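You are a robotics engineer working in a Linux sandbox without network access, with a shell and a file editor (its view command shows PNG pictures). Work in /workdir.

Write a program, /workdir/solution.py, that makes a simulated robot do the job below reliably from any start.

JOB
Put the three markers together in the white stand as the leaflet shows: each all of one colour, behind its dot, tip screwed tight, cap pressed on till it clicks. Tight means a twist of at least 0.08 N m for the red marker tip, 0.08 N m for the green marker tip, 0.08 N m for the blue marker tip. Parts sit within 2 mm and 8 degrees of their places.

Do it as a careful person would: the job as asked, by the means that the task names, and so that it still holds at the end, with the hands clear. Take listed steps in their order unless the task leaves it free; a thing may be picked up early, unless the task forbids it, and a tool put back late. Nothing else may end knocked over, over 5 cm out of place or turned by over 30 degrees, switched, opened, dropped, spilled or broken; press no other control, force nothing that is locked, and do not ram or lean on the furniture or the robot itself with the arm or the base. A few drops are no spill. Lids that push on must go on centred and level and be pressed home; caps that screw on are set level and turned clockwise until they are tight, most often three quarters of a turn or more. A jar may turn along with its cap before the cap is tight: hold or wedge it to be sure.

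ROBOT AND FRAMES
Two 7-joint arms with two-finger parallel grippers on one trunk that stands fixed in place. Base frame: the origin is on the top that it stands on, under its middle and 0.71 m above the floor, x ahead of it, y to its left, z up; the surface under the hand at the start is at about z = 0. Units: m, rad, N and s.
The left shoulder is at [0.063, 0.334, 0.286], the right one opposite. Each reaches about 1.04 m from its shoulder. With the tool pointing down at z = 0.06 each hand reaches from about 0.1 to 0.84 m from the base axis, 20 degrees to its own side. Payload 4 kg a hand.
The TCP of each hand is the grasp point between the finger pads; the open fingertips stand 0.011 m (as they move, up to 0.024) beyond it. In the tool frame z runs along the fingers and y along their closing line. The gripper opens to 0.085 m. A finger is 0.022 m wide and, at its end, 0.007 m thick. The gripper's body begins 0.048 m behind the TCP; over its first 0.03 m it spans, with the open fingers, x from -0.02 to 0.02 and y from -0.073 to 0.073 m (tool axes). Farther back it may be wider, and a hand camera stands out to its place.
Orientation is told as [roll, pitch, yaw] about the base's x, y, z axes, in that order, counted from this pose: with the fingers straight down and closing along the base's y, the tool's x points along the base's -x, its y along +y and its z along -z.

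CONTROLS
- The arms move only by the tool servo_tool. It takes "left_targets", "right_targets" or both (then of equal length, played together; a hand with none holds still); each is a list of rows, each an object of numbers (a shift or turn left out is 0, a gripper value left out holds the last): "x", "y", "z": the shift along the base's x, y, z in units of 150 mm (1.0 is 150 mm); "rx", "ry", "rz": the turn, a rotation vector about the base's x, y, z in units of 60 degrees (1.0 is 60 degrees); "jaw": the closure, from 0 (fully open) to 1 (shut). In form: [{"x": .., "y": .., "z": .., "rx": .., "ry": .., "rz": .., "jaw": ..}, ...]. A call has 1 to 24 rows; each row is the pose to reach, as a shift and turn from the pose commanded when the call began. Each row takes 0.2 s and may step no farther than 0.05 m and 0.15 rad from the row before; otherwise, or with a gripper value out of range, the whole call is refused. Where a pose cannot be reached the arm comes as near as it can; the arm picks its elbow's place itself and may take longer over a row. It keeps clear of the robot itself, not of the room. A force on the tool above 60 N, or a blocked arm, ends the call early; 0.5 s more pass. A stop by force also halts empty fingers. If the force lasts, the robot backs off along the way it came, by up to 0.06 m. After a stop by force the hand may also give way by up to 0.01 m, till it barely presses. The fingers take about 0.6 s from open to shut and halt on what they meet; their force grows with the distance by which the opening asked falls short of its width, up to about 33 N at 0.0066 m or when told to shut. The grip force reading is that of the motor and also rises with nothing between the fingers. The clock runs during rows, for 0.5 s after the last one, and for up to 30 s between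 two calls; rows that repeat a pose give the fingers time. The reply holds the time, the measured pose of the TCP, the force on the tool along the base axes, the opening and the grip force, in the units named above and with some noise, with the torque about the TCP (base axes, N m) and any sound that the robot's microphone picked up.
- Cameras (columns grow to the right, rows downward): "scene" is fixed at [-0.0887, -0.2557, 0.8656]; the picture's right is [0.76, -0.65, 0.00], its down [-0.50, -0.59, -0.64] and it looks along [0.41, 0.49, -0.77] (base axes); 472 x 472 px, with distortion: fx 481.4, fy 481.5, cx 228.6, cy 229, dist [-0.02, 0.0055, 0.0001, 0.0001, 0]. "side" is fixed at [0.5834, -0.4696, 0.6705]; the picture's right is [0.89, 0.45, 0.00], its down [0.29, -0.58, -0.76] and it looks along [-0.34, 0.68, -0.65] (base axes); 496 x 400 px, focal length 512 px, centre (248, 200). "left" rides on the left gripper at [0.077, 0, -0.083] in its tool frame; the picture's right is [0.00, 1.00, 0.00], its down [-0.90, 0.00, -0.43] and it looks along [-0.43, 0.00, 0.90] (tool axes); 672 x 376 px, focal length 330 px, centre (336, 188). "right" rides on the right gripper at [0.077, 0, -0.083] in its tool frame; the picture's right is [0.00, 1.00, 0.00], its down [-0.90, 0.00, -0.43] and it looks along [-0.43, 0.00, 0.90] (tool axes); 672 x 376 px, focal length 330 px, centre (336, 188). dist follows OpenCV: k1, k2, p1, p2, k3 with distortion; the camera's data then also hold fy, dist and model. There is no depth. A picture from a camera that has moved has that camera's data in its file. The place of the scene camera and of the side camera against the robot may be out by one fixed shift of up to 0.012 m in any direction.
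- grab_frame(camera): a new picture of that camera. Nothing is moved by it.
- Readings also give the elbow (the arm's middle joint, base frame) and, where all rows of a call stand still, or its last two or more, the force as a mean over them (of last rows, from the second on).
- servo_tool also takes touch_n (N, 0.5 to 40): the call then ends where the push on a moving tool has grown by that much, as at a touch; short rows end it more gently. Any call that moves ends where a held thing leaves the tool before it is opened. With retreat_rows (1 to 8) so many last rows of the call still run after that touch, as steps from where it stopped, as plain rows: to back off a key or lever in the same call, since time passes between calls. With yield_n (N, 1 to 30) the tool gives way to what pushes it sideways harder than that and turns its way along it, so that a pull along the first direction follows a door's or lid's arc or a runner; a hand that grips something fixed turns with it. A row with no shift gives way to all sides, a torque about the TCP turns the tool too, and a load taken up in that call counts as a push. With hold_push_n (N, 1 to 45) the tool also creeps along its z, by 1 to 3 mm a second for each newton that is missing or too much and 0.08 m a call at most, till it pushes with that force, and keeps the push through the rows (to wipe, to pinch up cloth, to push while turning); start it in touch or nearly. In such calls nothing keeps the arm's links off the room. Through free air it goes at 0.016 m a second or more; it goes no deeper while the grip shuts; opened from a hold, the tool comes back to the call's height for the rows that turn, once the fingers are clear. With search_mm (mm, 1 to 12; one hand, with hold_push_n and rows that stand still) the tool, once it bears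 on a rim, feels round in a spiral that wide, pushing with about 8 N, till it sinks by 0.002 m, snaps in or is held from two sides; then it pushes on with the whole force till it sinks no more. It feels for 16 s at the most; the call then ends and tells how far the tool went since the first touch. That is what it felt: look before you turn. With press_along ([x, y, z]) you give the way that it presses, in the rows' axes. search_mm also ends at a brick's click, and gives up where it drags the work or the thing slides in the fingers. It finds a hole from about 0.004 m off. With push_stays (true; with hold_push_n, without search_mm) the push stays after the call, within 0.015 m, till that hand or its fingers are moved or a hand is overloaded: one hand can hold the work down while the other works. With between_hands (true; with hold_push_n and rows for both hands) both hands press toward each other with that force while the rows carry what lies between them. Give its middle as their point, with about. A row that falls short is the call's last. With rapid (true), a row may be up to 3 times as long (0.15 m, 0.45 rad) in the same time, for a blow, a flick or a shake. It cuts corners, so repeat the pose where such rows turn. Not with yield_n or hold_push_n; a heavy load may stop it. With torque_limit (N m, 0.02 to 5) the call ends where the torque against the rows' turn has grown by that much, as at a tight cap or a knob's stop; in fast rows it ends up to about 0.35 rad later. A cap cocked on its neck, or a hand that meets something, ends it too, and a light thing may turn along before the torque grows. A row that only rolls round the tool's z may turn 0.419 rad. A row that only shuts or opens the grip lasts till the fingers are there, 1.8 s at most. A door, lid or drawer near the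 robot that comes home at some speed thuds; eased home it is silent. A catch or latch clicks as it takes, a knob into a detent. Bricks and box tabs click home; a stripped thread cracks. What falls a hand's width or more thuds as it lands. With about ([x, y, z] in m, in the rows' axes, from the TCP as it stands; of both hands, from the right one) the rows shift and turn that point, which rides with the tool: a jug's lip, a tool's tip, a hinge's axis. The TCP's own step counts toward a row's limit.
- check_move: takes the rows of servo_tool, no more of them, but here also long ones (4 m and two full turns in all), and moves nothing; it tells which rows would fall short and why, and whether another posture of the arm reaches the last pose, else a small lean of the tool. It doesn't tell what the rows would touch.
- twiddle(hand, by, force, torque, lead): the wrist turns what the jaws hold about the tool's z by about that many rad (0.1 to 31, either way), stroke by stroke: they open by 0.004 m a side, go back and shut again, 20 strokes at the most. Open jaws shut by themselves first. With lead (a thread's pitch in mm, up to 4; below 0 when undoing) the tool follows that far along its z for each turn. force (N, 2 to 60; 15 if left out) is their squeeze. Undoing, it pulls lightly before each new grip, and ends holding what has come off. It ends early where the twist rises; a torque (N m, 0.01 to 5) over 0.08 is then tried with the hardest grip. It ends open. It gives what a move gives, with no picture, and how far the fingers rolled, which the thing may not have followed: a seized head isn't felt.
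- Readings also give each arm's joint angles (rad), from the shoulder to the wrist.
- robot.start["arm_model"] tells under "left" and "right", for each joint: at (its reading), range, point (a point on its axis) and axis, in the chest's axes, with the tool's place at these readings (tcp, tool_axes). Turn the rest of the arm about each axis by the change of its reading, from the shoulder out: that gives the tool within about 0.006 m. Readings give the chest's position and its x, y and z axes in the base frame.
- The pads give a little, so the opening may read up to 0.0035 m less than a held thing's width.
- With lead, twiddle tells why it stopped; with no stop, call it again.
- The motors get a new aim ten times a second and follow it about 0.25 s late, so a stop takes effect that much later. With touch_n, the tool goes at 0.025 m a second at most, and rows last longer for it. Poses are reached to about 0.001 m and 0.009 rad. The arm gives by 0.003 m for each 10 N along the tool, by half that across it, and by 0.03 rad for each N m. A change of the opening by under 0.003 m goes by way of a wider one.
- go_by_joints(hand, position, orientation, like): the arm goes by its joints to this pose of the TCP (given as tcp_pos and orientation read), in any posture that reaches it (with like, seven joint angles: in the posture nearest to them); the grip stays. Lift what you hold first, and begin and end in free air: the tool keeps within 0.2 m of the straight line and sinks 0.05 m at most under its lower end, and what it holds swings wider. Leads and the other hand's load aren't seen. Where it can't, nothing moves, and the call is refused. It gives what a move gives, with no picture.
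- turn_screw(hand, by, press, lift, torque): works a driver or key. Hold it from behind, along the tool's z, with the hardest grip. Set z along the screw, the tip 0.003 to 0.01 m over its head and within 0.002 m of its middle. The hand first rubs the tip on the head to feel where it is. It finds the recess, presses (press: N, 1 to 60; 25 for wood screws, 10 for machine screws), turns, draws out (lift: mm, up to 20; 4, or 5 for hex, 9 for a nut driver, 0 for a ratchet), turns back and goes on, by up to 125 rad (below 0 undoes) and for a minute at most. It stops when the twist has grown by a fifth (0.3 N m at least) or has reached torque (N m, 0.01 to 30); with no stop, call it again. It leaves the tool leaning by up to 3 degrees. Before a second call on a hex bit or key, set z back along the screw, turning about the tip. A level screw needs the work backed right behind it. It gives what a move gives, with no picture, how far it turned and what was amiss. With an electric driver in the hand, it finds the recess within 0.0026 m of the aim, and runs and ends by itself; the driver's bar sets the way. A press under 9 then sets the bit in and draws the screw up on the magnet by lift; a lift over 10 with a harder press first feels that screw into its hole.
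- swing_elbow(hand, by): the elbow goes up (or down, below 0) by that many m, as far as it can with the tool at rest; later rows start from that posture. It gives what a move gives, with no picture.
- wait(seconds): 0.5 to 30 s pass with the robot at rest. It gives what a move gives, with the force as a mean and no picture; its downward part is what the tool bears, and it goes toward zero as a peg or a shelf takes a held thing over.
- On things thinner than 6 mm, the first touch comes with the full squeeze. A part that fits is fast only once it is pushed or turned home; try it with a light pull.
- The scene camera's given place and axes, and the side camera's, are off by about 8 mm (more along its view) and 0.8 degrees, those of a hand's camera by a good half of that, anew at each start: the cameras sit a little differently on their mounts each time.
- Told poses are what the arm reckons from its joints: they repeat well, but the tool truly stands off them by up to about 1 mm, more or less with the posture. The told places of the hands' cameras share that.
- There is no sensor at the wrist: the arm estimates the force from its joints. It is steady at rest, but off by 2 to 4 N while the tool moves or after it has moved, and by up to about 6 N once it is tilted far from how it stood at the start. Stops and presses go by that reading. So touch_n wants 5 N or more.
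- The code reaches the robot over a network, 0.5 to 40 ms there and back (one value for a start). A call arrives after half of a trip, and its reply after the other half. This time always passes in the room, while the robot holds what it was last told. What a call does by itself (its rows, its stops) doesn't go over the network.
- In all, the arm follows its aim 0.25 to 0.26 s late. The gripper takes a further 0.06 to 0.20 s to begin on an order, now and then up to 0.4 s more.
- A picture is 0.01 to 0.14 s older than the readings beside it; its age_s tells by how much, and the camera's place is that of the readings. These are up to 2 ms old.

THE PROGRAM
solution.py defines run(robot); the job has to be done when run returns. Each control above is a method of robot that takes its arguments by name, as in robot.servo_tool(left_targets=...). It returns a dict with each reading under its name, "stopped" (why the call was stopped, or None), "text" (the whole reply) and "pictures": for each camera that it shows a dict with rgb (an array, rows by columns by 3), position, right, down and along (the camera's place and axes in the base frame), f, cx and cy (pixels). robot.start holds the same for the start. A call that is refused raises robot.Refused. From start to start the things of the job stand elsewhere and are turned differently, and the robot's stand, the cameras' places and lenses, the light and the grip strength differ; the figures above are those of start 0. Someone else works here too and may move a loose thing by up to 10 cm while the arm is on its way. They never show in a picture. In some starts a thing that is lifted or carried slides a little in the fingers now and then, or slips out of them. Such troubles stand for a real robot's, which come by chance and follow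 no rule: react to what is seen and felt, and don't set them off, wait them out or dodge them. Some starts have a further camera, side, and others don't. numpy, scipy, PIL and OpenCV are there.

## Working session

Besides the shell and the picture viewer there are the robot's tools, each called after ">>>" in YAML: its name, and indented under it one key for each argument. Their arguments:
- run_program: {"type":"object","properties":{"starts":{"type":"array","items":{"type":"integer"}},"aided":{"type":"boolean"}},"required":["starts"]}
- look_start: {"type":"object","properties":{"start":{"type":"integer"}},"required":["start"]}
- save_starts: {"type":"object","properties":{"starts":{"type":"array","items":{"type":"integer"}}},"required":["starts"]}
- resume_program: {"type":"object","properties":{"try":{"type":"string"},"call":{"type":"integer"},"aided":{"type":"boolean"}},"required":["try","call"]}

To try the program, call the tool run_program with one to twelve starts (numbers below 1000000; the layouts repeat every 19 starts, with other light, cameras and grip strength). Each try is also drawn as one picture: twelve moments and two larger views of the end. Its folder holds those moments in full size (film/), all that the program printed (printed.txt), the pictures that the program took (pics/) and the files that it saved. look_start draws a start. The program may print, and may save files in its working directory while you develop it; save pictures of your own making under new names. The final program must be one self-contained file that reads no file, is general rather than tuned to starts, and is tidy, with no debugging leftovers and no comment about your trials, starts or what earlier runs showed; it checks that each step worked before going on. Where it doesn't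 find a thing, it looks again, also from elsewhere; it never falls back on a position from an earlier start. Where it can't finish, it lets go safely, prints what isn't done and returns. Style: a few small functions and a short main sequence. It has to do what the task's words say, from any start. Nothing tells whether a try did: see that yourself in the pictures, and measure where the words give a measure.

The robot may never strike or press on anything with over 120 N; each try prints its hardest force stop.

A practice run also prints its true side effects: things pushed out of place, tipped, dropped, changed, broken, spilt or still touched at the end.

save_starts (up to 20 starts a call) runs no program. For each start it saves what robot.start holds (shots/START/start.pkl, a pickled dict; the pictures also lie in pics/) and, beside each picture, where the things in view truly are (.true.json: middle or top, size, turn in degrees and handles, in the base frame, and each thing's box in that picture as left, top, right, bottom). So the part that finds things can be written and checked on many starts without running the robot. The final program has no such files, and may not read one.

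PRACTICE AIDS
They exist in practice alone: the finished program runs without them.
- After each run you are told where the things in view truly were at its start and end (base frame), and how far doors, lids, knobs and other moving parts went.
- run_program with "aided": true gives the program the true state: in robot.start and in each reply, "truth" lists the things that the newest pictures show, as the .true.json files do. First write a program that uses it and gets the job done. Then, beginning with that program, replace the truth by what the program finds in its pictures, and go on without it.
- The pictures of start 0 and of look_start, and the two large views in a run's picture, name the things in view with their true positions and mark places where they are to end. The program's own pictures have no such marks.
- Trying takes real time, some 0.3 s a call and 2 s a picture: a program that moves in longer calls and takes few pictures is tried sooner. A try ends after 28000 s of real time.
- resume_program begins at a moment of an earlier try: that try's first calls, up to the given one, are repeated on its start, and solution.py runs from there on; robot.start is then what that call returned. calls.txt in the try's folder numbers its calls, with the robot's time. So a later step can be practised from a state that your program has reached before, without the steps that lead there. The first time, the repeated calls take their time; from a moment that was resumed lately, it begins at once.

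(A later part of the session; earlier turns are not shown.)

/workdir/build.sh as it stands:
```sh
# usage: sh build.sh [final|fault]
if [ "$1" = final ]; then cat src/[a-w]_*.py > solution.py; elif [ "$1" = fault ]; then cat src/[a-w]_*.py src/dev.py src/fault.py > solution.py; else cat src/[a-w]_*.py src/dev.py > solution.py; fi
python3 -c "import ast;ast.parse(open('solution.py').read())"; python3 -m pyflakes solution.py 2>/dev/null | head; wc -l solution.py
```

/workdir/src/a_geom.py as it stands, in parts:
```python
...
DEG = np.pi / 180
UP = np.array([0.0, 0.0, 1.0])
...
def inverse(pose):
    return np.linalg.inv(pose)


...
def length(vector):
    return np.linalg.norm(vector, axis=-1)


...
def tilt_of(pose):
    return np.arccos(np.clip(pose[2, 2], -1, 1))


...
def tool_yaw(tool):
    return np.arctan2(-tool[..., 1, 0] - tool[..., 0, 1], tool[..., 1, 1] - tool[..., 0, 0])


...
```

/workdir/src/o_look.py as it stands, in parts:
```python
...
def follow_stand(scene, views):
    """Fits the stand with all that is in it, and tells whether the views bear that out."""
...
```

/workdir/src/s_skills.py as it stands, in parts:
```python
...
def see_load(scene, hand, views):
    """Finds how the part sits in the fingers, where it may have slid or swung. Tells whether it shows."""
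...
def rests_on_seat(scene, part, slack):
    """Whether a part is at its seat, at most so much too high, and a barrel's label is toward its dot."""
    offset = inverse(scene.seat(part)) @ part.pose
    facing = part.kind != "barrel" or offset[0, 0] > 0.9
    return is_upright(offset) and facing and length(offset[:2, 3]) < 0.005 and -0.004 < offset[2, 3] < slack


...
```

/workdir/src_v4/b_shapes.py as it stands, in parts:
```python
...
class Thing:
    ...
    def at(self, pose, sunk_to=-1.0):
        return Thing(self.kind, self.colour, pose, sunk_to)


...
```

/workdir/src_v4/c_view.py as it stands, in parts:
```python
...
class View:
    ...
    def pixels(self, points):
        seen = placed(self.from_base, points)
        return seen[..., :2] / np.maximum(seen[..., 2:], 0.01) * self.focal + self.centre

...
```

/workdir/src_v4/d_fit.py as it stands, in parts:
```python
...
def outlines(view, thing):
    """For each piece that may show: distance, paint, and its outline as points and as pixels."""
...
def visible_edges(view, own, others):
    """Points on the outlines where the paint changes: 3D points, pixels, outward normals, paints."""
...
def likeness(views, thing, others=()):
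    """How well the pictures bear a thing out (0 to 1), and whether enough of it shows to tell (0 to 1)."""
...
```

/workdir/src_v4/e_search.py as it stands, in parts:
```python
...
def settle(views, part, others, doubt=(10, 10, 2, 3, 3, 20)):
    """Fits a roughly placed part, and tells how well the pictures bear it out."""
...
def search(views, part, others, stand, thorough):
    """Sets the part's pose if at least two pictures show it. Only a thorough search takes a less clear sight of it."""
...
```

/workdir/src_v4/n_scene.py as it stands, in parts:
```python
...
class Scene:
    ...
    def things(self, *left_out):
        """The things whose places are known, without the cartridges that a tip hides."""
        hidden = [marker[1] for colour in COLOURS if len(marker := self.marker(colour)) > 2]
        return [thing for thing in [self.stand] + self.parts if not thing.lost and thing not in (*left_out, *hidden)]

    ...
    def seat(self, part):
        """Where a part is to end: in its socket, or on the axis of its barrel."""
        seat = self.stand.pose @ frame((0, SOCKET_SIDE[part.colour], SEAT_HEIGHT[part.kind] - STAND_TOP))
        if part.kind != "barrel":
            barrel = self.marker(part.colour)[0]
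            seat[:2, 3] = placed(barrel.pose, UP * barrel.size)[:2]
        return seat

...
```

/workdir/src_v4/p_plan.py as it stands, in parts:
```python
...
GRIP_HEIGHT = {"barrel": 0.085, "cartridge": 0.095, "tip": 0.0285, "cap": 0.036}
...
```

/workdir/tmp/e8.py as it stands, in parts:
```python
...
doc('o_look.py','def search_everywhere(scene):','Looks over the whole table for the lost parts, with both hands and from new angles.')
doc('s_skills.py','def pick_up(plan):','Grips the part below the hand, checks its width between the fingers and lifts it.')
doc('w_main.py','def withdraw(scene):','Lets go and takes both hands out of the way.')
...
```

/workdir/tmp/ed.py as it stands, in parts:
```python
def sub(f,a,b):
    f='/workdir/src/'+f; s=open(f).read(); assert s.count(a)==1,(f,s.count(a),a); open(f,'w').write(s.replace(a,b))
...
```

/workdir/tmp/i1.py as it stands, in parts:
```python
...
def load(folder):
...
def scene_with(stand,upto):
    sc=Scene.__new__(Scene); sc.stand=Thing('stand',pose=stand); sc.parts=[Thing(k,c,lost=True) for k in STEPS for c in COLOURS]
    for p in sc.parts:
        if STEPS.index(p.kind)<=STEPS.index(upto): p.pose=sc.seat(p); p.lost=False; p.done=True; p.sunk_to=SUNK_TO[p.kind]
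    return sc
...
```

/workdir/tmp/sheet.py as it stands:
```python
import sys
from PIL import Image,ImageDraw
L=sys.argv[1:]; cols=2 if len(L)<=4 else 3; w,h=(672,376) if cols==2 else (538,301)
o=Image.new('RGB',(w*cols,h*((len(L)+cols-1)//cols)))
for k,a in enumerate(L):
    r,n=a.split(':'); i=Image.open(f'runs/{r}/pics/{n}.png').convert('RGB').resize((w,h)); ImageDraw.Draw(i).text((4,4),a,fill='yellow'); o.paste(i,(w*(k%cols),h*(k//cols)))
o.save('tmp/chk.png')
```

View /workdir/tmp/chk.png

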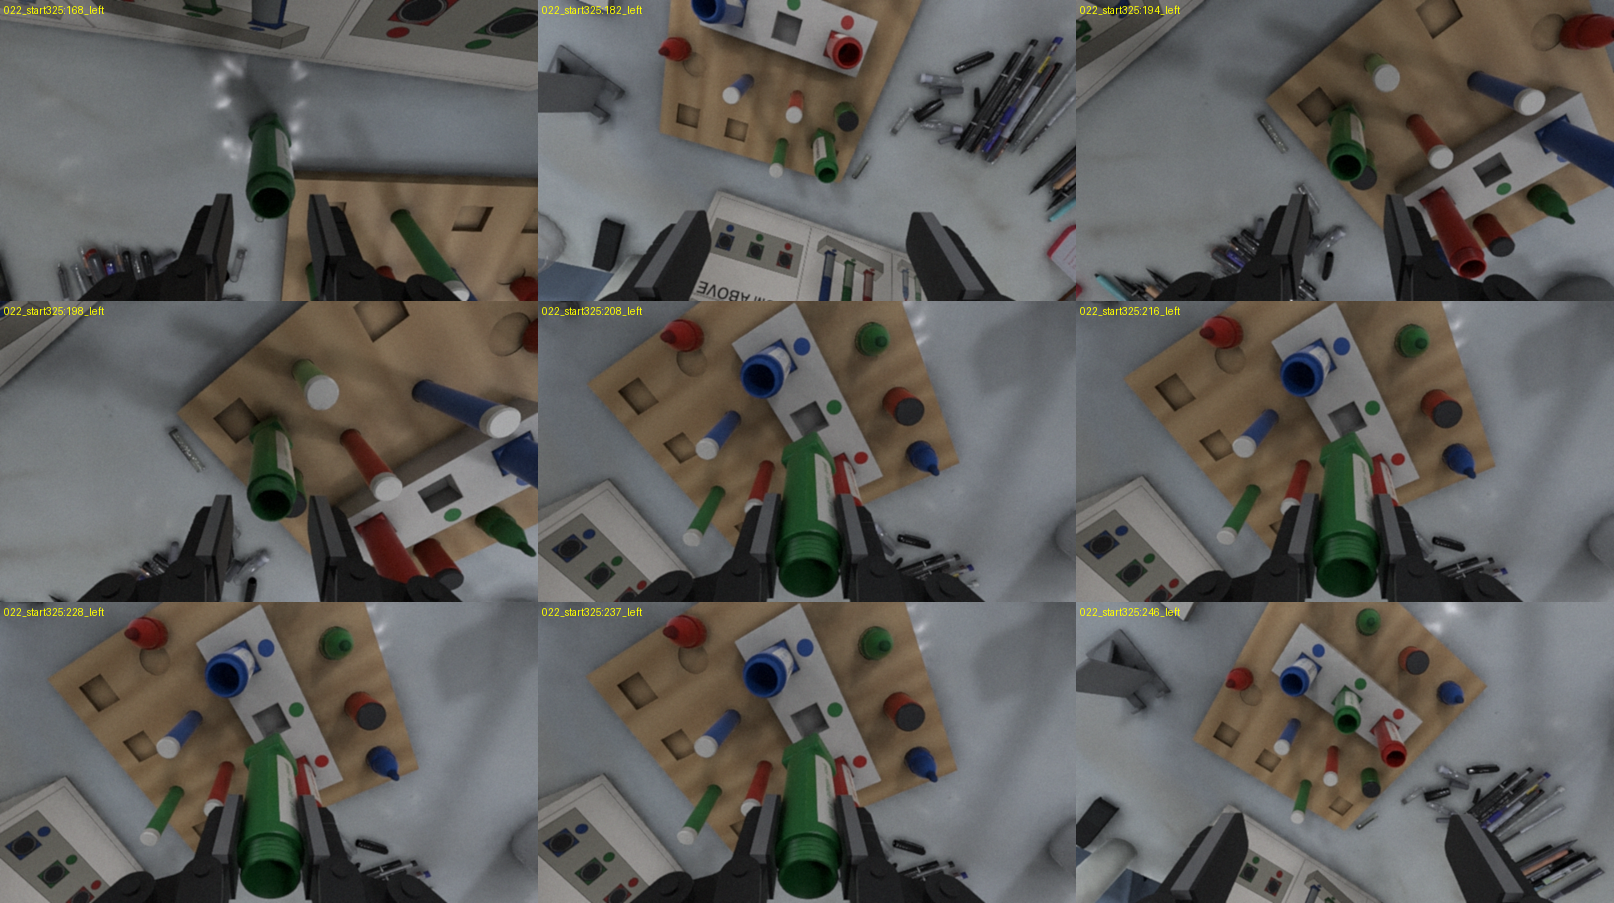

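```bash
cd /workdir; python3 tmp/sheet.py 022_start328:{113,117,152,169,173}_right 022_start328:195_left 022_start335:{118,121,135}_left;  sed -n 95,165p runs/022_start328/calls.txt | awk '{printf "%s %s %s | ", $1,$2,$4} END{print ""}'; sed -n 95,135p runs/022_start335/calls.txt | awk '{printf "%s %s %s | ", $1,$2,$4} END{print ""}'; sed -n 60,200p src/p_plan.py
```

```text
95 127.4 wait | 96 127.5 grab_frame | 97 130.0 servo_tool | 98 131.0 wait | 99 131.0 grab_frame | 100 131.8 servo_tool | 101 134.5 servo_tool | 102 135.4 servo_tool | 103 136.3 servo_tool | 104 137.2 servo_tool | 105 138.9 servo_tool | 106 139.6 servo_tool | 107 140.6 wait | 108 140.6 grab_frame | 109 141.6 servo_tool | 110 143.3 servo_tool | 111 144.2 servo_tool | 112 145.1 servo_tool | 113 146.1 check_move | 114 147.0 servo_tool | 115 148.7 servo_tool | 116 149.4 servo_tool | 117 150.4 wait | 118 150.4 grab_frame | 119 153.0 servo_tool | 120 154.0 wait | 121 154.0 grab_frame | 122 154.8 servo_tool | 123 157.5 servo_tool | 124 158.4 servo_tool | 125 159.5 servo_tool | 126 160.8 servo_tool | 127 164.1 servo_tool | 128 164.8 servo_tool | 129 165.8 wait | 130 165.8 grab_frame | 131 166.9 servo_tool | 132 168.6 servo_tool | 133 169.5 servo_tool | 134 170.4 servo_tool | 135 170.9 check_move | 136 173.2 servo_tool | 137 176.4 servo_tool | 138 177.3 servo_tool | 139 180.8 servo_tool | 140 182.7 servo_tool | 141 183.6 servo_tool | 142 184.9 servo_tool | 143 187.8 servo_tool | 144 188.9 wait | 145 188.9 grab_frame | 146 192.4 servo_tool | 147 193.4 wait | 148 193.4 grab_frame | 149 196.9 servo_tool | 150 197.9 wait | 151 197.9 grab_frame | 152 200.0 servo_tool | 153 204.4 go_by_joints | 154 204.4 check_move | 155 209.5 servo_tool | 156 212.8 servo_tool | 157 214.5 servo_tool | 158 217.6 servo_tool | 159 221.3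 servo_tool | 160 222.2 servo_tool | 161 223.6 servo_tool | 162 225.2 servo_tool | 163 226.3 wait | 164 226.3 grab_frame | 165 229.8 servo_tool | 
95 134.0 check_move | 96 135.9 servo_tool | 97 137.8 servo_tool | 98 138.9 wait | 99 138.9 grab_frame | 100 141.4 servo_tool | 101 142.4 wait | 102 142.4 grab_frame | 103 143.2 servo_tool | 104 146.2 servo_tool | 105 147.2 wait | 106 147.9 servo_tool | 107 149.2 servo_tool | 108 150.3 servo_tool | 109 152.3 servo_tool | 110 153.3 wait | 111 153.3 grab_frame | 112 156.9 servo_tool | 113 157.9 wait | 114 157.9 grab_frame | 115 161.4 servo_tool | 116 162.4 wait | 117 162.4 grab_frame | 118 163.6 check_move | 119 166.8 servo_tool | 120 169.7 servo_tool | 121 171.1 servo_tool | 122 172.1 wait | 123 172.1 grab_frame | 124 174.7 servo_tool | 125 175.7 wait | 126 175.7 grab_frame | 127 176.6 servo_tool | 128 179.3 servo_tool | 129 180.2 servo_tool | 130 181.3 servo_tool | 131 182.4 servo_tool | 132 186.9 servo_tool | 133 187.8 servo_tool | 134 188.8 wait | 135 188.9 grab_frame | 


def top_grip_costs(scene, part):
    return scene.crowding(part.pose @ spun(YAWS) @ top_grip(part), hand_skin(opening_for(part)), part)


def final_plans(scene, part):
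    """Plans that take an upright part to its seat, with the camera and a barrel's label toward the dots."""
    costs = top_grip_costs(scene, part)[:, None] + 0.75 * (1 - np.cos(YAWS))
    if part.kind == "barrel":
        costs += UNWORKABLE * (1 - np.eye(24))
    return ranked_plans(scene, part, spun(YAWS), np.tile(top_grip(part), (24, 1, 1)), spun(YAWS), costs, True)


def grips_along(part):
    """All sound grips from the side of a part.

    Returns the grips, their pitches against its axis, their weakness, whether the pads are on a
    barrel's square foot, and whether the part can be stood on the table in that grip.
    """
    ways = box(np.r_[-150:-29:15, 30:151:15] * DEG, np.linspace(0, part.size, 17), np.arange(0.010, 0.036, 0.002))
    grips = np.array([frame(UP * height, (0, pitch, 0)) @ FINGERS_DOWN @ frame(-UP * back)
                      for pitch, height, back in ways])
    line = box([0], [0], np.arange(MM, STRAIGHT_UP_TO[part.kind], MM))
    if part.kind == "barrel":
        line = np.vstack([box((-0.008, 0.008), [0], np.arange(0.003, 0.018, MM)), line])
    x, _, z = np.moveaxis(placed(inverse(grips), line), -1, 0)
    bite = (np.abs(x) < 0.010) * (z > -0.012) * ramp(z, 0.023, 0.017)
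    sound = (bite.sum(1) > 4) & ~((np.abs(x) < 0.035) & (z < -0.035)).any(1)
    on_foot = (part.kind == "barrel") & (bite[:, line[:, 2] < 0.021].sum(1) > 0)
    lowest = placed(grips, np.vstack(finger_boxes(opening_for(part))))[..., 2].min(1)
    can_stand = (lowest > 0.003) & (np.abs(ways[:, 0]) < 61 * DEG)
    weakness = 25 / np.maximum(bite.sum(1), 1) + 20 * np.abs(ways[:, 1] - part.size / 2)
    return (values[sound] for values in (grips, ways[:, 0], weakness, on_foot, can_stand))


def side_grips(scene, part):
    """The best grip for each spin about a part and each pitch against its axis: spins, grips and costs."""
    grips, pitches, weakness, on_foot, can_stand = grips_along(part)
    skin, fingers = hand_skin(opening_for(part)), np.vstack(finger_boxes(opening_for(part)))
    level = np.arctan2(part.pose[2, 1], part.pose[2, 0])
    rolls = np.arange(-165, 181, 15) if abs(part.pose[2, 2]) > 0.7 else (0, 180, -20, 20, 160, -160, -40, 40, 140, -140)
    best = []
    for roll, spin in zip(rolls, spun(level + np.array(rolls) * DEG)):
        picks = part.pose @ spin @ grips
        usable = ~(on_foot & (roll % 180 != 0)) & (picks[:, 2, 2] < -0.45)
        usable &= placed(picks, fingers)[..., 2].min(1) > part.points[:, 2].min() + 0.002
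        costs = np.full(len(grips), 2.0 * UNWORKABLE)
        costs[usable] = scene.crowding(picks[usable], skin, part) + weakness[usable] + 3 * abs(np.sin(roll * DEG))
        for pitch in np.unique(pitches):
            number = np.argmin(costs + DETOUR_COST * ~can_stand + UNWORKABLE * 9 * (pitches != pitch))
            strain = min(hand.strain(picks[number]) for hand in scene.hands)
            best.append((costs[number] + strain + DETOUR_COST * ~can_stand[number], spin, grips[number], costs[number]))
    return map(np.array, zip(*[entry[1:] for entry in sorted(best, key=lambda entry: entry[0])[:16]]))


def standing_up_costs(scene, part, poses):
    """For each lying pose of a part, the cost of the slanting grip that would stand it up from there."""
    grips = frame(UP * part.size / 2, (0, -45 * DEG, 0)) @ FINGERS_DOWN @ frame(-UP * 0.022) @ spun((0, np.pi))
    picks = (poses[:, None] @ grips).reshape(-1, 4, 4)
    picks[:, 2, 3] = 0.028
    costs = np.min([hand.strain(picks) for hand in scene.hands], axis=0)
    costs += scene.crowding(picks, hand_skin(opening_for(part)), part)
    return np.minimum(costs.reshape(-1, 2).min(1), 2 * DETOUR_COST)


def free_goals(scene, part):
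    """Poses for a part, upright or lying, on bare table near it, and their costs."""
    taken = (np.nan_to_num(scene.clutter, nan=1) > 0.3) | (scene.obstacles(0.015, part) > 0)
    room = cv2.distanceTransform(np.uint8(~taken), cv2.DIST_L2, 5) * CELL
    spots = box(np.arange(0.16, 0.56, 0.035), np.arange(-0.45, 0.46, 0.035), [0])
    spots = spots[np.min([length(spots[:, :2] - hand.shoulder[:2]) for hand in scene.hands], axis=0) > 0.27]
    rooms = room[cells_of(spots)]
    costs = DETOUR_COST + 3 * length(spots - part.middle * (1, 1, 0))
    costs += 0.06 / (rooms + MM) + UNWORKABLE * (rooms < 0.025)
    spots, rooms, costs = (np.repeat(values[np.argsort(costs)[:24]], 12, axis=0) for values in (spots, rooms, costs))
    yaws = np.tile(YAWS[::2], 24)
    standing = np.array([frame(spot, UP * yaw) for spot, yaw in zip(spots, yaws)])
    lying = np.array([resting_pose(part, spot, yaw, LYING_TILT[part.kind]) for spot, yaw in zip(spots, yaws)])
    later = DETOUR_COST + 2 * part.tries + standing_up_costs(scene, part, lying)
    later += UNWORKABLE * (rooms < part.size / 2 + 0.012)
    return np.r_[standing, lying, lying @ frame(turn=UP * np.pi)], np.r_[costs, costs + later, costs + later]


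def aside_plans(scene, part):
    """Plans that set a part down in the clear, upright if that can be done."""
    holder = next((hand for hand in scene.hands if hand.load is part), None)
    if holder:
        grip = inverse(holder.load_in_tool)
        spins = spun([np.arctan2(-grip[0, 1], grip[1, 1])])
        grips, costs = inverse(spins) @ grip, np.zeros(1)
    else:
        spins, grips, costs = side_grips(scene, part)
        if is_upright(part.pose):
            spins, grips = np.r_[spins, spun(YAWS)], np.r_[grips, np.tile(top_grip(part), (24, 1, 1))]
            costs = np.r_[costs, top_grip_costs(scene, part)]
    goals, goal_costs = free_goals(scene, part)
    return ranked_plans(scene, part, spins, grips, goals, costs[:, None] + goal_costs, False)


def slide_plan(scene, part):
    """A hand, its pose on top of a lying part, and a shift that takes the part to more room; or None."""
    radius, heading = RADIUS[part.kind], np.arctan2(part.pose[1, 2], part.pose[0, 2])
    core, options = box((-radius / 2, radius / 2), (-radius / 2, radius / 2), np.linspace(0, part.size, 12)), []
    for yaw, way, distance in itertools.product((heading, heading + np.pi), spun(heading + YAWS[::3]), (0.04, 0.09)):
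        tool, shift = tool_pose(part.middle + UP * (radius + fingertips(radius)), yaw), way[:3, 0] * distance
        moves = np.array([frame(shift * share) for share in np.linspace(0, 1, 10)])
        cost = (2 * scene.crowding(moves @ part.pose, core, part).max()
                + scene.crowding(moves @ tool, hand_skin(radius), part).max()
                + scene.crowding(moves[-1:] @ shifted(tool, -UP * 1.5 * radius), hand_skin(opening_for(part)), part)[0])
        options += [(cost + hand.strain(moves @ tool).max(), hand, tool, shift) for hand in scene.hands]
    cost, *slide = min(options, key=lambda option: option[0])
    return slide if cost < 3 * WEDGED_COST else None


def best_plan(scene, parts, final=True):
    """The cheapest plan for any of the parts that the arm says it can follow."""
    plans = [plan for part in parts if final and is_upright(part.pose) for plan in final_plans(scene, part)]
    if min((plan.cost for plan in plans), default=UNWORKABLE) > 2 * DETOUR_COST:
        plans += [plan for part in parts for plan in aside_plans(scene, part)]
    for plan in sorted(plans, key=lambda plan: plan.cost)[:30]:
        scene.call(plan.hand)
        pick, put = plan.part.pose @ plan.grip, plan.goal_pose(scene) @ plan.grip
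        over_pick, over_put = raised(pick, 0.2), raised(shifted(put, UP * 0.12), 0.2)
        fetching = [] if plan.hand.load else [over_pick, pick]
        if plan.hand.can_follow(raised(plan.hand.pose, 0.2), *fetching, over_pick, over_put, put):
            return plan
    for part in parts:
        part.tries += 1
    raise Trouble(f"no way was found to move the {parts[0]}")
```

View /workdir/tmp/chk.png

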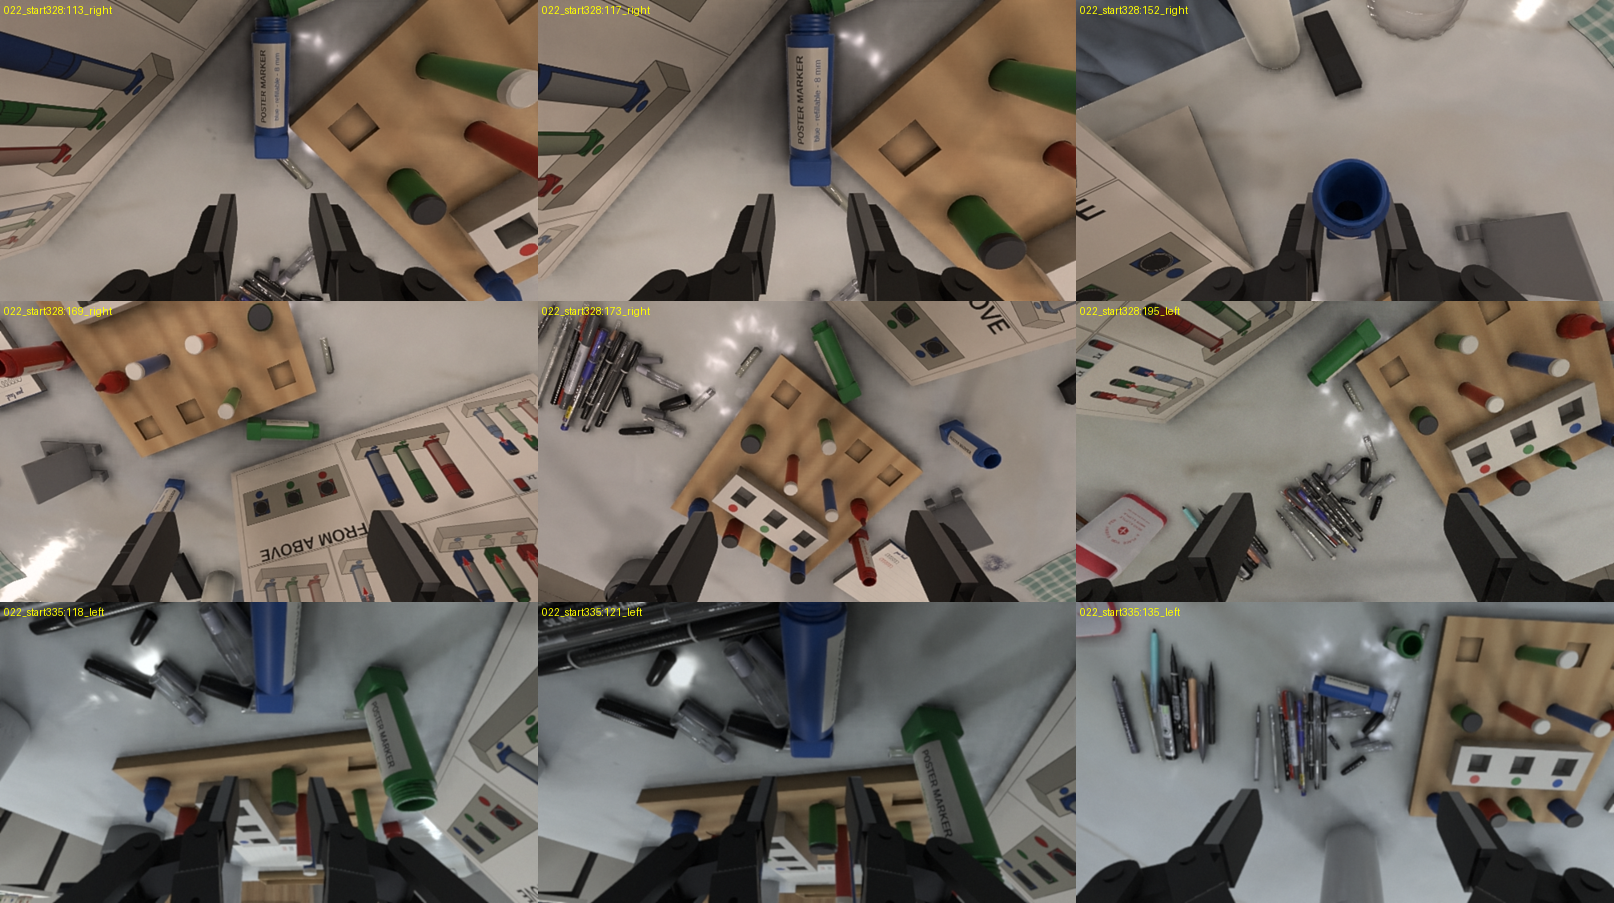

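```bash
cd /workdir; cat > tmp/e12.py <<'EOF'
from ed import *
sub('s_skills.py','length(offset[:2, 3]) < 0.005 and -0.004 < offset[2, 3] < slack','length(offset[:2, 3]) < 0.005 and offset[2, 3] < slack')
EOF
cd tmp && python3 e12.py && cd .. && ./py tmp/i1.py && sh build.sh
```

```text
runs/022_start327 red tip True [-0.18  0.19 -3.3 ] [0.78 1.  ] True
runs/022_start327 green tip True [-0.49  0.1  -4.18] [0.69 1.  ] True
runs/022_start327 blue tip True [-0.58  0.09 -2.04] [0.76 1.  ] True
runs/022_start333 red tip True [-0.43 -0.08 -1.68] [0.82 1.  ] True
runs/022_start333 green tip True [-0.71 -0.07 -3.65] [0.8 1. ] True
runs/022_start333 blue tip True [-0.64 -0.35 -4.22] [0.74 1.  ] True
1677 solution.py
```

>>> run_program:
  starts: [325,327,333]
  aided: true

```text
start 325: the program ran to its end; ended at 761 s after 407 calls; force stops 0; side effects: none; picture: runs/023_start325/film.png
truly, at the start (base frame, m): marker stand middle [0.299, 0.01, 0.029], turned -90.0 degrees; red marker barrel middle [0.336, -0.149, 0.049], turned -177.0 degrees; red ink cartridge middle [0.377, 0.042, 0.049], turned -90.0 degrees; green marker barrel middle [0.515, 0.16, 0.049], turned 32.0 degrees; green ink cartridge middle [0.445, 0.042, 0.049], turned -90.0 degrees; blue marker barrel middle [0.446, -0.086, 0.059], turned 91.0 degrees; blue ink cartridge middle [0.377, -0.022, 0.049], turned -90.0 degrees; red marker tip middle [0.364, -0.104, 0.04], turned -100.0 degrees; red marker cap middle [0.225, 0.042, 0.035], turned -90.0 degrees; green marker tip middle [0.225, -0.022, 0.038], turned -90.0 degrees; green marker cap middle [0.377, 0.106, 0.035], turned -90.0 degrees; blue marker tip middle [0.225, 0.106, 0.038], turned -90.0 degrees; blue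 marker cap middle [0.225, -0.086, 0.035], turned -90.0 degrees; phone stand middle [0.452, -0.223, 0.037], turned -114.0 degrees; olive gel pen cap middle [0.45, 0.164, 0.004], turned 81.0 degrees; frosted gel pen cap middle [0.369, 0.187, 0.004], turned -102.0 degrees
truly, at the end (base frame, m): marker stand middle [0.299, 0.01, 0.029], turned -90.0 degrees; red marker barrel middle [0.305, 0.068, 0.073], turned -90.0 degrees; red ink cartridge middle [0.304, 0.068, 0.088], turned -86.0 degrees; green marker barrel middle [0.305, 0.01, 0.073], turned -89.0 degrees; green ink cartridge middle [0.305, 0.01, 0.088], turned -96.0 degrees; blue marker barrel middle [0.305, -0.048, 0.073], turned -90.0 degrees; blue ink cartridge middle [0.304, -0.047, 0.088], turned -95.0 degrees; red marker tip middle [0.305, 0.068, 0.136], turned 55.0 degrees; red marker cap middle [0.305, 0.068, 0.149], turned -123.0 degrees; green marker tip middle [0.305, 0.01, 0.136], turned 97.0 degrees; green marker cap middle [0.305, 0.01, 0.149], turned -121.0 degrees; blue marker tip middle [0.305, -0.048, 0.136], turned 69.0 degrees; blue marker cap middle [0.305, -0.048, 0.149], turned -75.0 degrees; pen holder middle [0.477, 0.576, 0.051], turned -83.0 degrees; thick black marker middle [0.332, 0.503, 0.008], turned -97.0 degrees; grey rollerball pen middle [0.334, 0.565, 0.005], turned -92.0 degrees
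All three markers are put together.
time 760.5 views 73 tries [1, 1, 1, 1, 1, 1, 1, 1, 1, 1, 1, 1]

start 327: the program ran to its end; ended at 751 s after 394 calls; force stops 0; side effects: none; picture: runs/023_start327/film.png
truly, at the start (base frame, m): marker stand middle [0.299, 0.11, 0.029], turned -90.0 degrees; red marker barrel middle [0.515, 0.092, 0.049], turned 92.0 degrees; red ink cartridge middle [0.377, 0.142, 0.049], turned -90.0 degrees; green marker barrel middle [0.227, -0.045, 0.049], turned 61.0 degrees; green ink cartridge middle [0.445, 0.142, 0.049], turned -90.0 degrees; blue marker barrel middle [0.348, -0.043, 0.049], turned -4.0 degrees; blue ink cartridge middle [0.377, 0.078, 0.049], turned -90.0 degrees; red marker tip middle [0.396, 0.026, 0.04], turned -88.0 degrees; red marker cap middle [0.225, 0.142, 0.035], turned -90.0 degrees; green marker tip middle [0.222, 0.097, 0.04], turned -115.0 degrees; green marker cap middle [0.391, 0.221, 0.037], turned 134.0 degrees; blue marker tip middle [0.225, 0.206, 0.038], turned -90.0 degrees; blue marker cap middle [0.225, 0.014, 0.035], turned -90.0 degrees; phone stand middle [0.452, -0.123, 0.037], turned -114.0 degrees; marker leaflet middle [0.683, 0.27, 0.133], turned -92.0 degrees; olive gel pen cap middle [0.45, 0.264, 0.004], turned 81.0 degrees
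truly, at the end (base frame, m): marker stand middle [0.299, 0.11, 0.029], turned -90.0 degrees; red marker barrel middle [0.305, 0.168, 0.073], turned -90.0 degrees; red ink cartridge middle [0.305, 0.168, 0.088], turned -95.0 degrees; green marker barrel middle [0.305, 0.11, 0.073], turned -90.0 degrees; green ink cartridge middle [0.305, 0.109, 0.088], turned -112.0 degrees; blue marker barrel middle [0.305, 0.052, 0.073], turned -92.0 degrees; blue ink cartridge middle [0.305, 0.052, 0.088], turned -111.0 degrees; red marker tip middle [0.305, 0.168, 0.136], turned 96.0 degrees; red marker cap middle [0.305, 0.168, 0.149], turned -104.0 degrees; green marker tip middle [0.305, 0.11, 0.136], turned 128.0 degrees; green marker cap middle [0.305, 0.11, 0.149], turned 112.0 degrees; blue marker tip middle [0.305, 0.052, 0.136], turned 106.0 degrees; blue marker cap middle [0.305, 0.052, 0.149], turned -121.0 degrees; black sign pen middle [0.357, 0.539, 0.005], turned -99.0 degrees; grey twin-tip pen middle [0.337, 0.556, 0.004], turned -100.0 degrees; peach gel pen middle [0.346, 0.565, 0.005], turned -99.0 degrees
All three markers are put together.
time 750.8 views 72 tries [1, 1, 1, 1, 1, 1, 1, 1, 1, 1, 1, 1]

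start 333: the program ran to its end; ended at 758 s after 387 calls; force stops 0; side effects: none; picture: runs/023_start333/film.png
truly, at the start (base frame, m): marker stand middle [0.299, -0.09, 0.029], turned -90.0 degrees; red marker barrel middle [0.286, 0.073, 0.049], turned -75.0 degrees; red ink cartridge middle [0.377, -0.058, 0.049], turned -90.0 degrees; green marker barrel middle [0.377, -0.265, 0.049], turned 54.0 degrees; green ink cartridge middle [0.445, -0.058, 0.049], turned -90.0 degrees; blue marker barrel middle [0.43, -0.237, 0.049], turned -103.0 degrees; blue ink cartridge middle [0.377, -0.122, 0.049], turned -90.0 degrees; red marker tip middle [0.377, -0.186, 0.038], turned -90.0 degrees; red marker cap middle [0.215, -0.069, 0.037], turned 34.0 degrees; green marker tip middle [0.225, -0.122, 0.038], turned -90.0 degrees; green marker cap middle [0.377, 0.006, 0.035], turned -90.0 degrees; blue marker tip middle [0.225, 0.006, 0.038], turned -90.0 degrees; blue marker cap middle [0.225, -0.186, 0.035], turned -90.0 degrees; wooden pen tray middle [0.285, -0.65, 0.012], turned 0.0 degrees; wiping cloth middle [0.525, -0.67, 0.001], its own corners [[0.426, -0.562, 0.001], [0.415, -0.755, 0.003], [0.611, -0.769, 0.004], [0.623, -0.575, 0.003]], 100% lying open; scribble pad middle [0.275, -0.385, 0.005], turned -94.0 degrees
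truly, at the end (base frame, m): marker stand middle [0.299, -0.09, 0.029], turned -90.0 degrees; red marker barrel middle [0.305, -0.032, 0.073], turned -90.0 degrees; red ink cartridge middle [0.305, -0.033, 0.088], turned -71.0 degrees; green marker barrel middle [0.305, -0.09, 0.073], turned -89.0 degrees; green ink cartridge middle [0.305, -0.089, 0.088], turned -77.0 degrees; blue marker barrel middle [0.305, -0.148, 0.073], turned -89.0 degrees; blue ink cartridge middle [0.305, -0.148, 0.088], turned -85.0 degrees; red marker tip middle [0.305, -0.032, 0.136], turned -146.0 degrees; red marker cap middle [0.305, -0.032, 0.149], turned 43.0 degrees; green marker tip middle [0.305, -0.09, 0.136], turned 46.0 degrees; green marker cap middle [0.305, -0.09, 0.149], turned -116.0 degrees; blue marker tip middle [0.305, -0.148, 0.136], turned 91.0 degrees; blue marker cap middle [0.305, -0.148, 0.149], turned -17.0 degrees; pen holder middle [0.477, 0.475, 0.051], turned -84.0 degrees; grey rollerball pen middle [0.334, 0.465, 0.005], turned -92.0 degrees; olive gel pen middle [0.333, 0.429, 0.004], turned -94.0 degrees
truly, parts that move: right table drawer slides from 0 (shut) to 280 (open) mm: 0 at the start, 0 to 0 on the way, 0 at the end
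All three markers are put together.
time 758.4 views 72 tries [1, 1, 1, 1, 1, 1, 1, 1, 1, 1, 1, 1]
```

```bash
cd /workdir; grep -n "offset\[2, 3\]" src/s_skills.py; grep -h "seen_at_seat" runs/023_*/log.txt | grep " tip:" | sed -E 's/.*(True|False) (\w+ \w+):.* lk /\1 \2 /'; cat > tmp/i5.py <<'EOF'
exec(open('tmp/i1.py').read().split("if __name__")[0])
view,names,stand=load('runs/022_start325')
sc=scene_with(stand,'barrel'); g=sc.parts[1]; g.done=False; g.sunk_to=-1
V=[view(n) for n in ('182_left','185_left','189_left')]; g.lost=True
search(V,g,sc.things(),sc.stand,False); print('found',g.lost,g.middle)
yaw=lambda P:np.arctan2(P[1,0],P[0,0])/DEG
for n in ('194_left','198_left'):
    t=g.at(g.pose); s=settle([view(n)],t,sc.things(g),(4,4,.7,2,2,5)); g.pose=t.pose; print(n,s,t.middle*1000,yaw(t.pose),tilt_of(t.pose)/DEG)
tiles=[]
for n in ('208_left','216_left','228_left','237_left'):
    v=view(n); h=v.hand; h.width=0.025; v=view(n)
    if n=='208_left':
        pose=sc.seat(g).copy(); pose[:3,3]=h.pose[:3,3]-UP*GRIP_HEIGHT['barrel']; h.load_in_tool=inverse(h.pose)@pose
    h.load=g; g.pose=h.pose@h.load_in_tool
    ok=see_load(sc,h,[v]); follow_stand(sc,[v])
    print(n,ok,'in tool',h.load_in_tool[:3,3]*1000,'axis',h.load_in_tool[:3,2]*1000,'yaw vs seat',yaw(inverse(sc.seat(g))@g.pose).round(1),'tool yaw',(tool_yaw(h.pose)/DEG).round(1),'foot off',(g.pose[:3,3]-sc.seat(g)[:3,3])*1000,np.array(likeness([v],g,sc.things(g))),'seat',sc.seat(g)[:3,3]*1000,yaw(sc.stand.pose).round(1))
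    u0,v0=np.rint(v.pixels(g.pose[:3,3])).astype(int)-(50,40); Z=4
    im=cv2.resize(np.uint8(np.clip(v.rgb*v.gains*150,0,255))[v0:v0+130,u0:u0+100],None,fx=Z,fy=Z,interpolation=cv2.INTER_CUBIC)
    for r in visible_edges(v,outlines(v,g),[]): cv2.circle(im,tuple(np.int32((r[3:5]-(u0,v0)+.5)*Z)),1,(255,255,0),-1)
    tiles.append(im)
Image.fromarray(np.hstack(tiles)).save('tmp/chk.png')
EOF
./py tmp/i5.py; grep -h -E "see_load.* barrel:" runs/0{15,18,23}_*/log.txt | sed -E 's/.*yaw (-?[0-9]+) \| .* yaw (-?[0-9]+).*/\1 \2/' | head -0; for f in runs/0{15,16,17,18,23}_*/log.txt; do awk -v f=$f '/best_plan/{n=0; p=$0} /see_seat/{n++} / put \(|!! put/{if(n>1)print f,n,substr(p,1,70)}' $f; done
```

```text
152:    return is_upright(offset) and facing and length(offset[:2, 3]) < 0.005 and offset[2, 3] < slack
True red tip 0.88/1.0 off [-0.2  0.2 -1.4]
True green tip 0.68/1.0 off [-0.9  0.3 -2.4]
True blue tip 0.84/1.0 off [-0.1  0.2 -0.4]
True red tip 0.86/1.0 off [-0.6  0.  -3.2]
True green tip 0.71/1.0 off [-1.2  0.4 -3.1]
True blue tip 0.80/1.0 off [-0.3 -0.  -0.9]
True red tip 0.78/1.0 off [-0.1 -0.4 -0.2]
True green tip 0.79/1.0 off [-0.7 -0.1 -2.6]
True blue tip 0.76/1.0 off [-0.3  0.1 -1.2]
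found False [0.42 0.09 0.06]
194_left 0.7232093629061808 [420.17  90.93  62.96] 82.49457328428969 0.2793077536444044
198_left 0.6902695051281352 [420.47  90.97  63.6 ] 81.59089391990645 0.1222391439015934
208_left True in tool [ 0.1  0.3 83.2] axis [   4.93   -1.84 -999.99] yaw vs seat -1.7 tool yaw 60.3 foot off [ 0.28 -0.51 88.88] [0.91 1.  ] seat [305.34   9.89  24.  ] 0.4
216_left True in tool [ 0.06  0.4  83.13] axis [   6.03   -3.49 -999.98] yaw vs seat -0.4 tool yaw 61.7 foot off [ 0.37 -0.18 88.45] [0.91 1.  ] seat [305.31   9.91  24.  ] 0.4
228_left True in tool [ 0.08  0.51 83.08] axis [   4.99   -5.08 -999.97] yaw vs seat -0.3 tool yaw 62.0 foot off [ 0.15 -0.24 88.75] [0.92 1.  ] seat [305.22   9.87  24.  ] 0.4
237_left True in tool [ 0.11  0.73 82.98] axis [   4.43   -8.55 -999.95] yaw vs seat 0.1 tool yaw 62.5 foot off [-0.22 -0.14 87.82] [0.92 1.  ] seat [305.25   9.85  24.  ] 0.3
runs/015_start215/log.txt 2   best_plan (0.1s) red barrel try 0 cost 1.7 left final=True pick[0.50
runs/015_start218/log.txt 2   best_plan (0.0s) green barrel try 0 cost 1.4 left final=True pick[0.
runs/015_start222/log.txt 2   best_plan (0.1s) red barrel try 2 cost 0.9 left final=True pick[0.47
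runs/016_start109/log.txt 2   best_plan (0.0s) green barrel try 0 cost 2.1 left final=True pick[0.
runs/016_start114/log.txt 2   best_plan (0.1s) red cartridge try 1 cost 0.4 right final=True pick[
runs/017_start112/log.txt 2   best_plan (0.0s) red barrel try 1 cost 2.8 left final=True pick[0.40
runs/017_start116/log.txt 2   best_plan (0.2s) green cap try 0 cost 0.5 right final=True pick[0.37
runs/017_start120/log.txt 2   best_plan (0.0s) blue barrel try 0 cost 1.7 left final=True pick[0.3
runs/017_start122/log.txt 2   best_plan (0.1s) blue barrel try 0 cost 1.8 left final=True pick[0.5
runs/017_start122/log.txt 4   best_plan (0.1s) red cap try 4 cost 1.6 right final=True pick[ 0.545
runs/017_start122/log.txt 4   best_plan (0.1s) red cap try 5 cost 1.5 right final=True pick[ 0.545
runs/018_start300/log.txt 3   best_plan (0.2s) green barrel try 0 cost 0.6 right final=True pick[ 
runs/018_start303/log.txt 2   best_plan (0.1s) red barrel try 0 cost 1.9 left final=True pick[ 0.2
runs/018_start310/log.txt 3   best_plan (0.0s) blue barrel try 0 cost 1.7 left final=True pick[0.3
runs/023_start325/log.txt 2   best_plan (0.1s) red barrel try 0 cost 0.9 right final=True pick[ 0.
```

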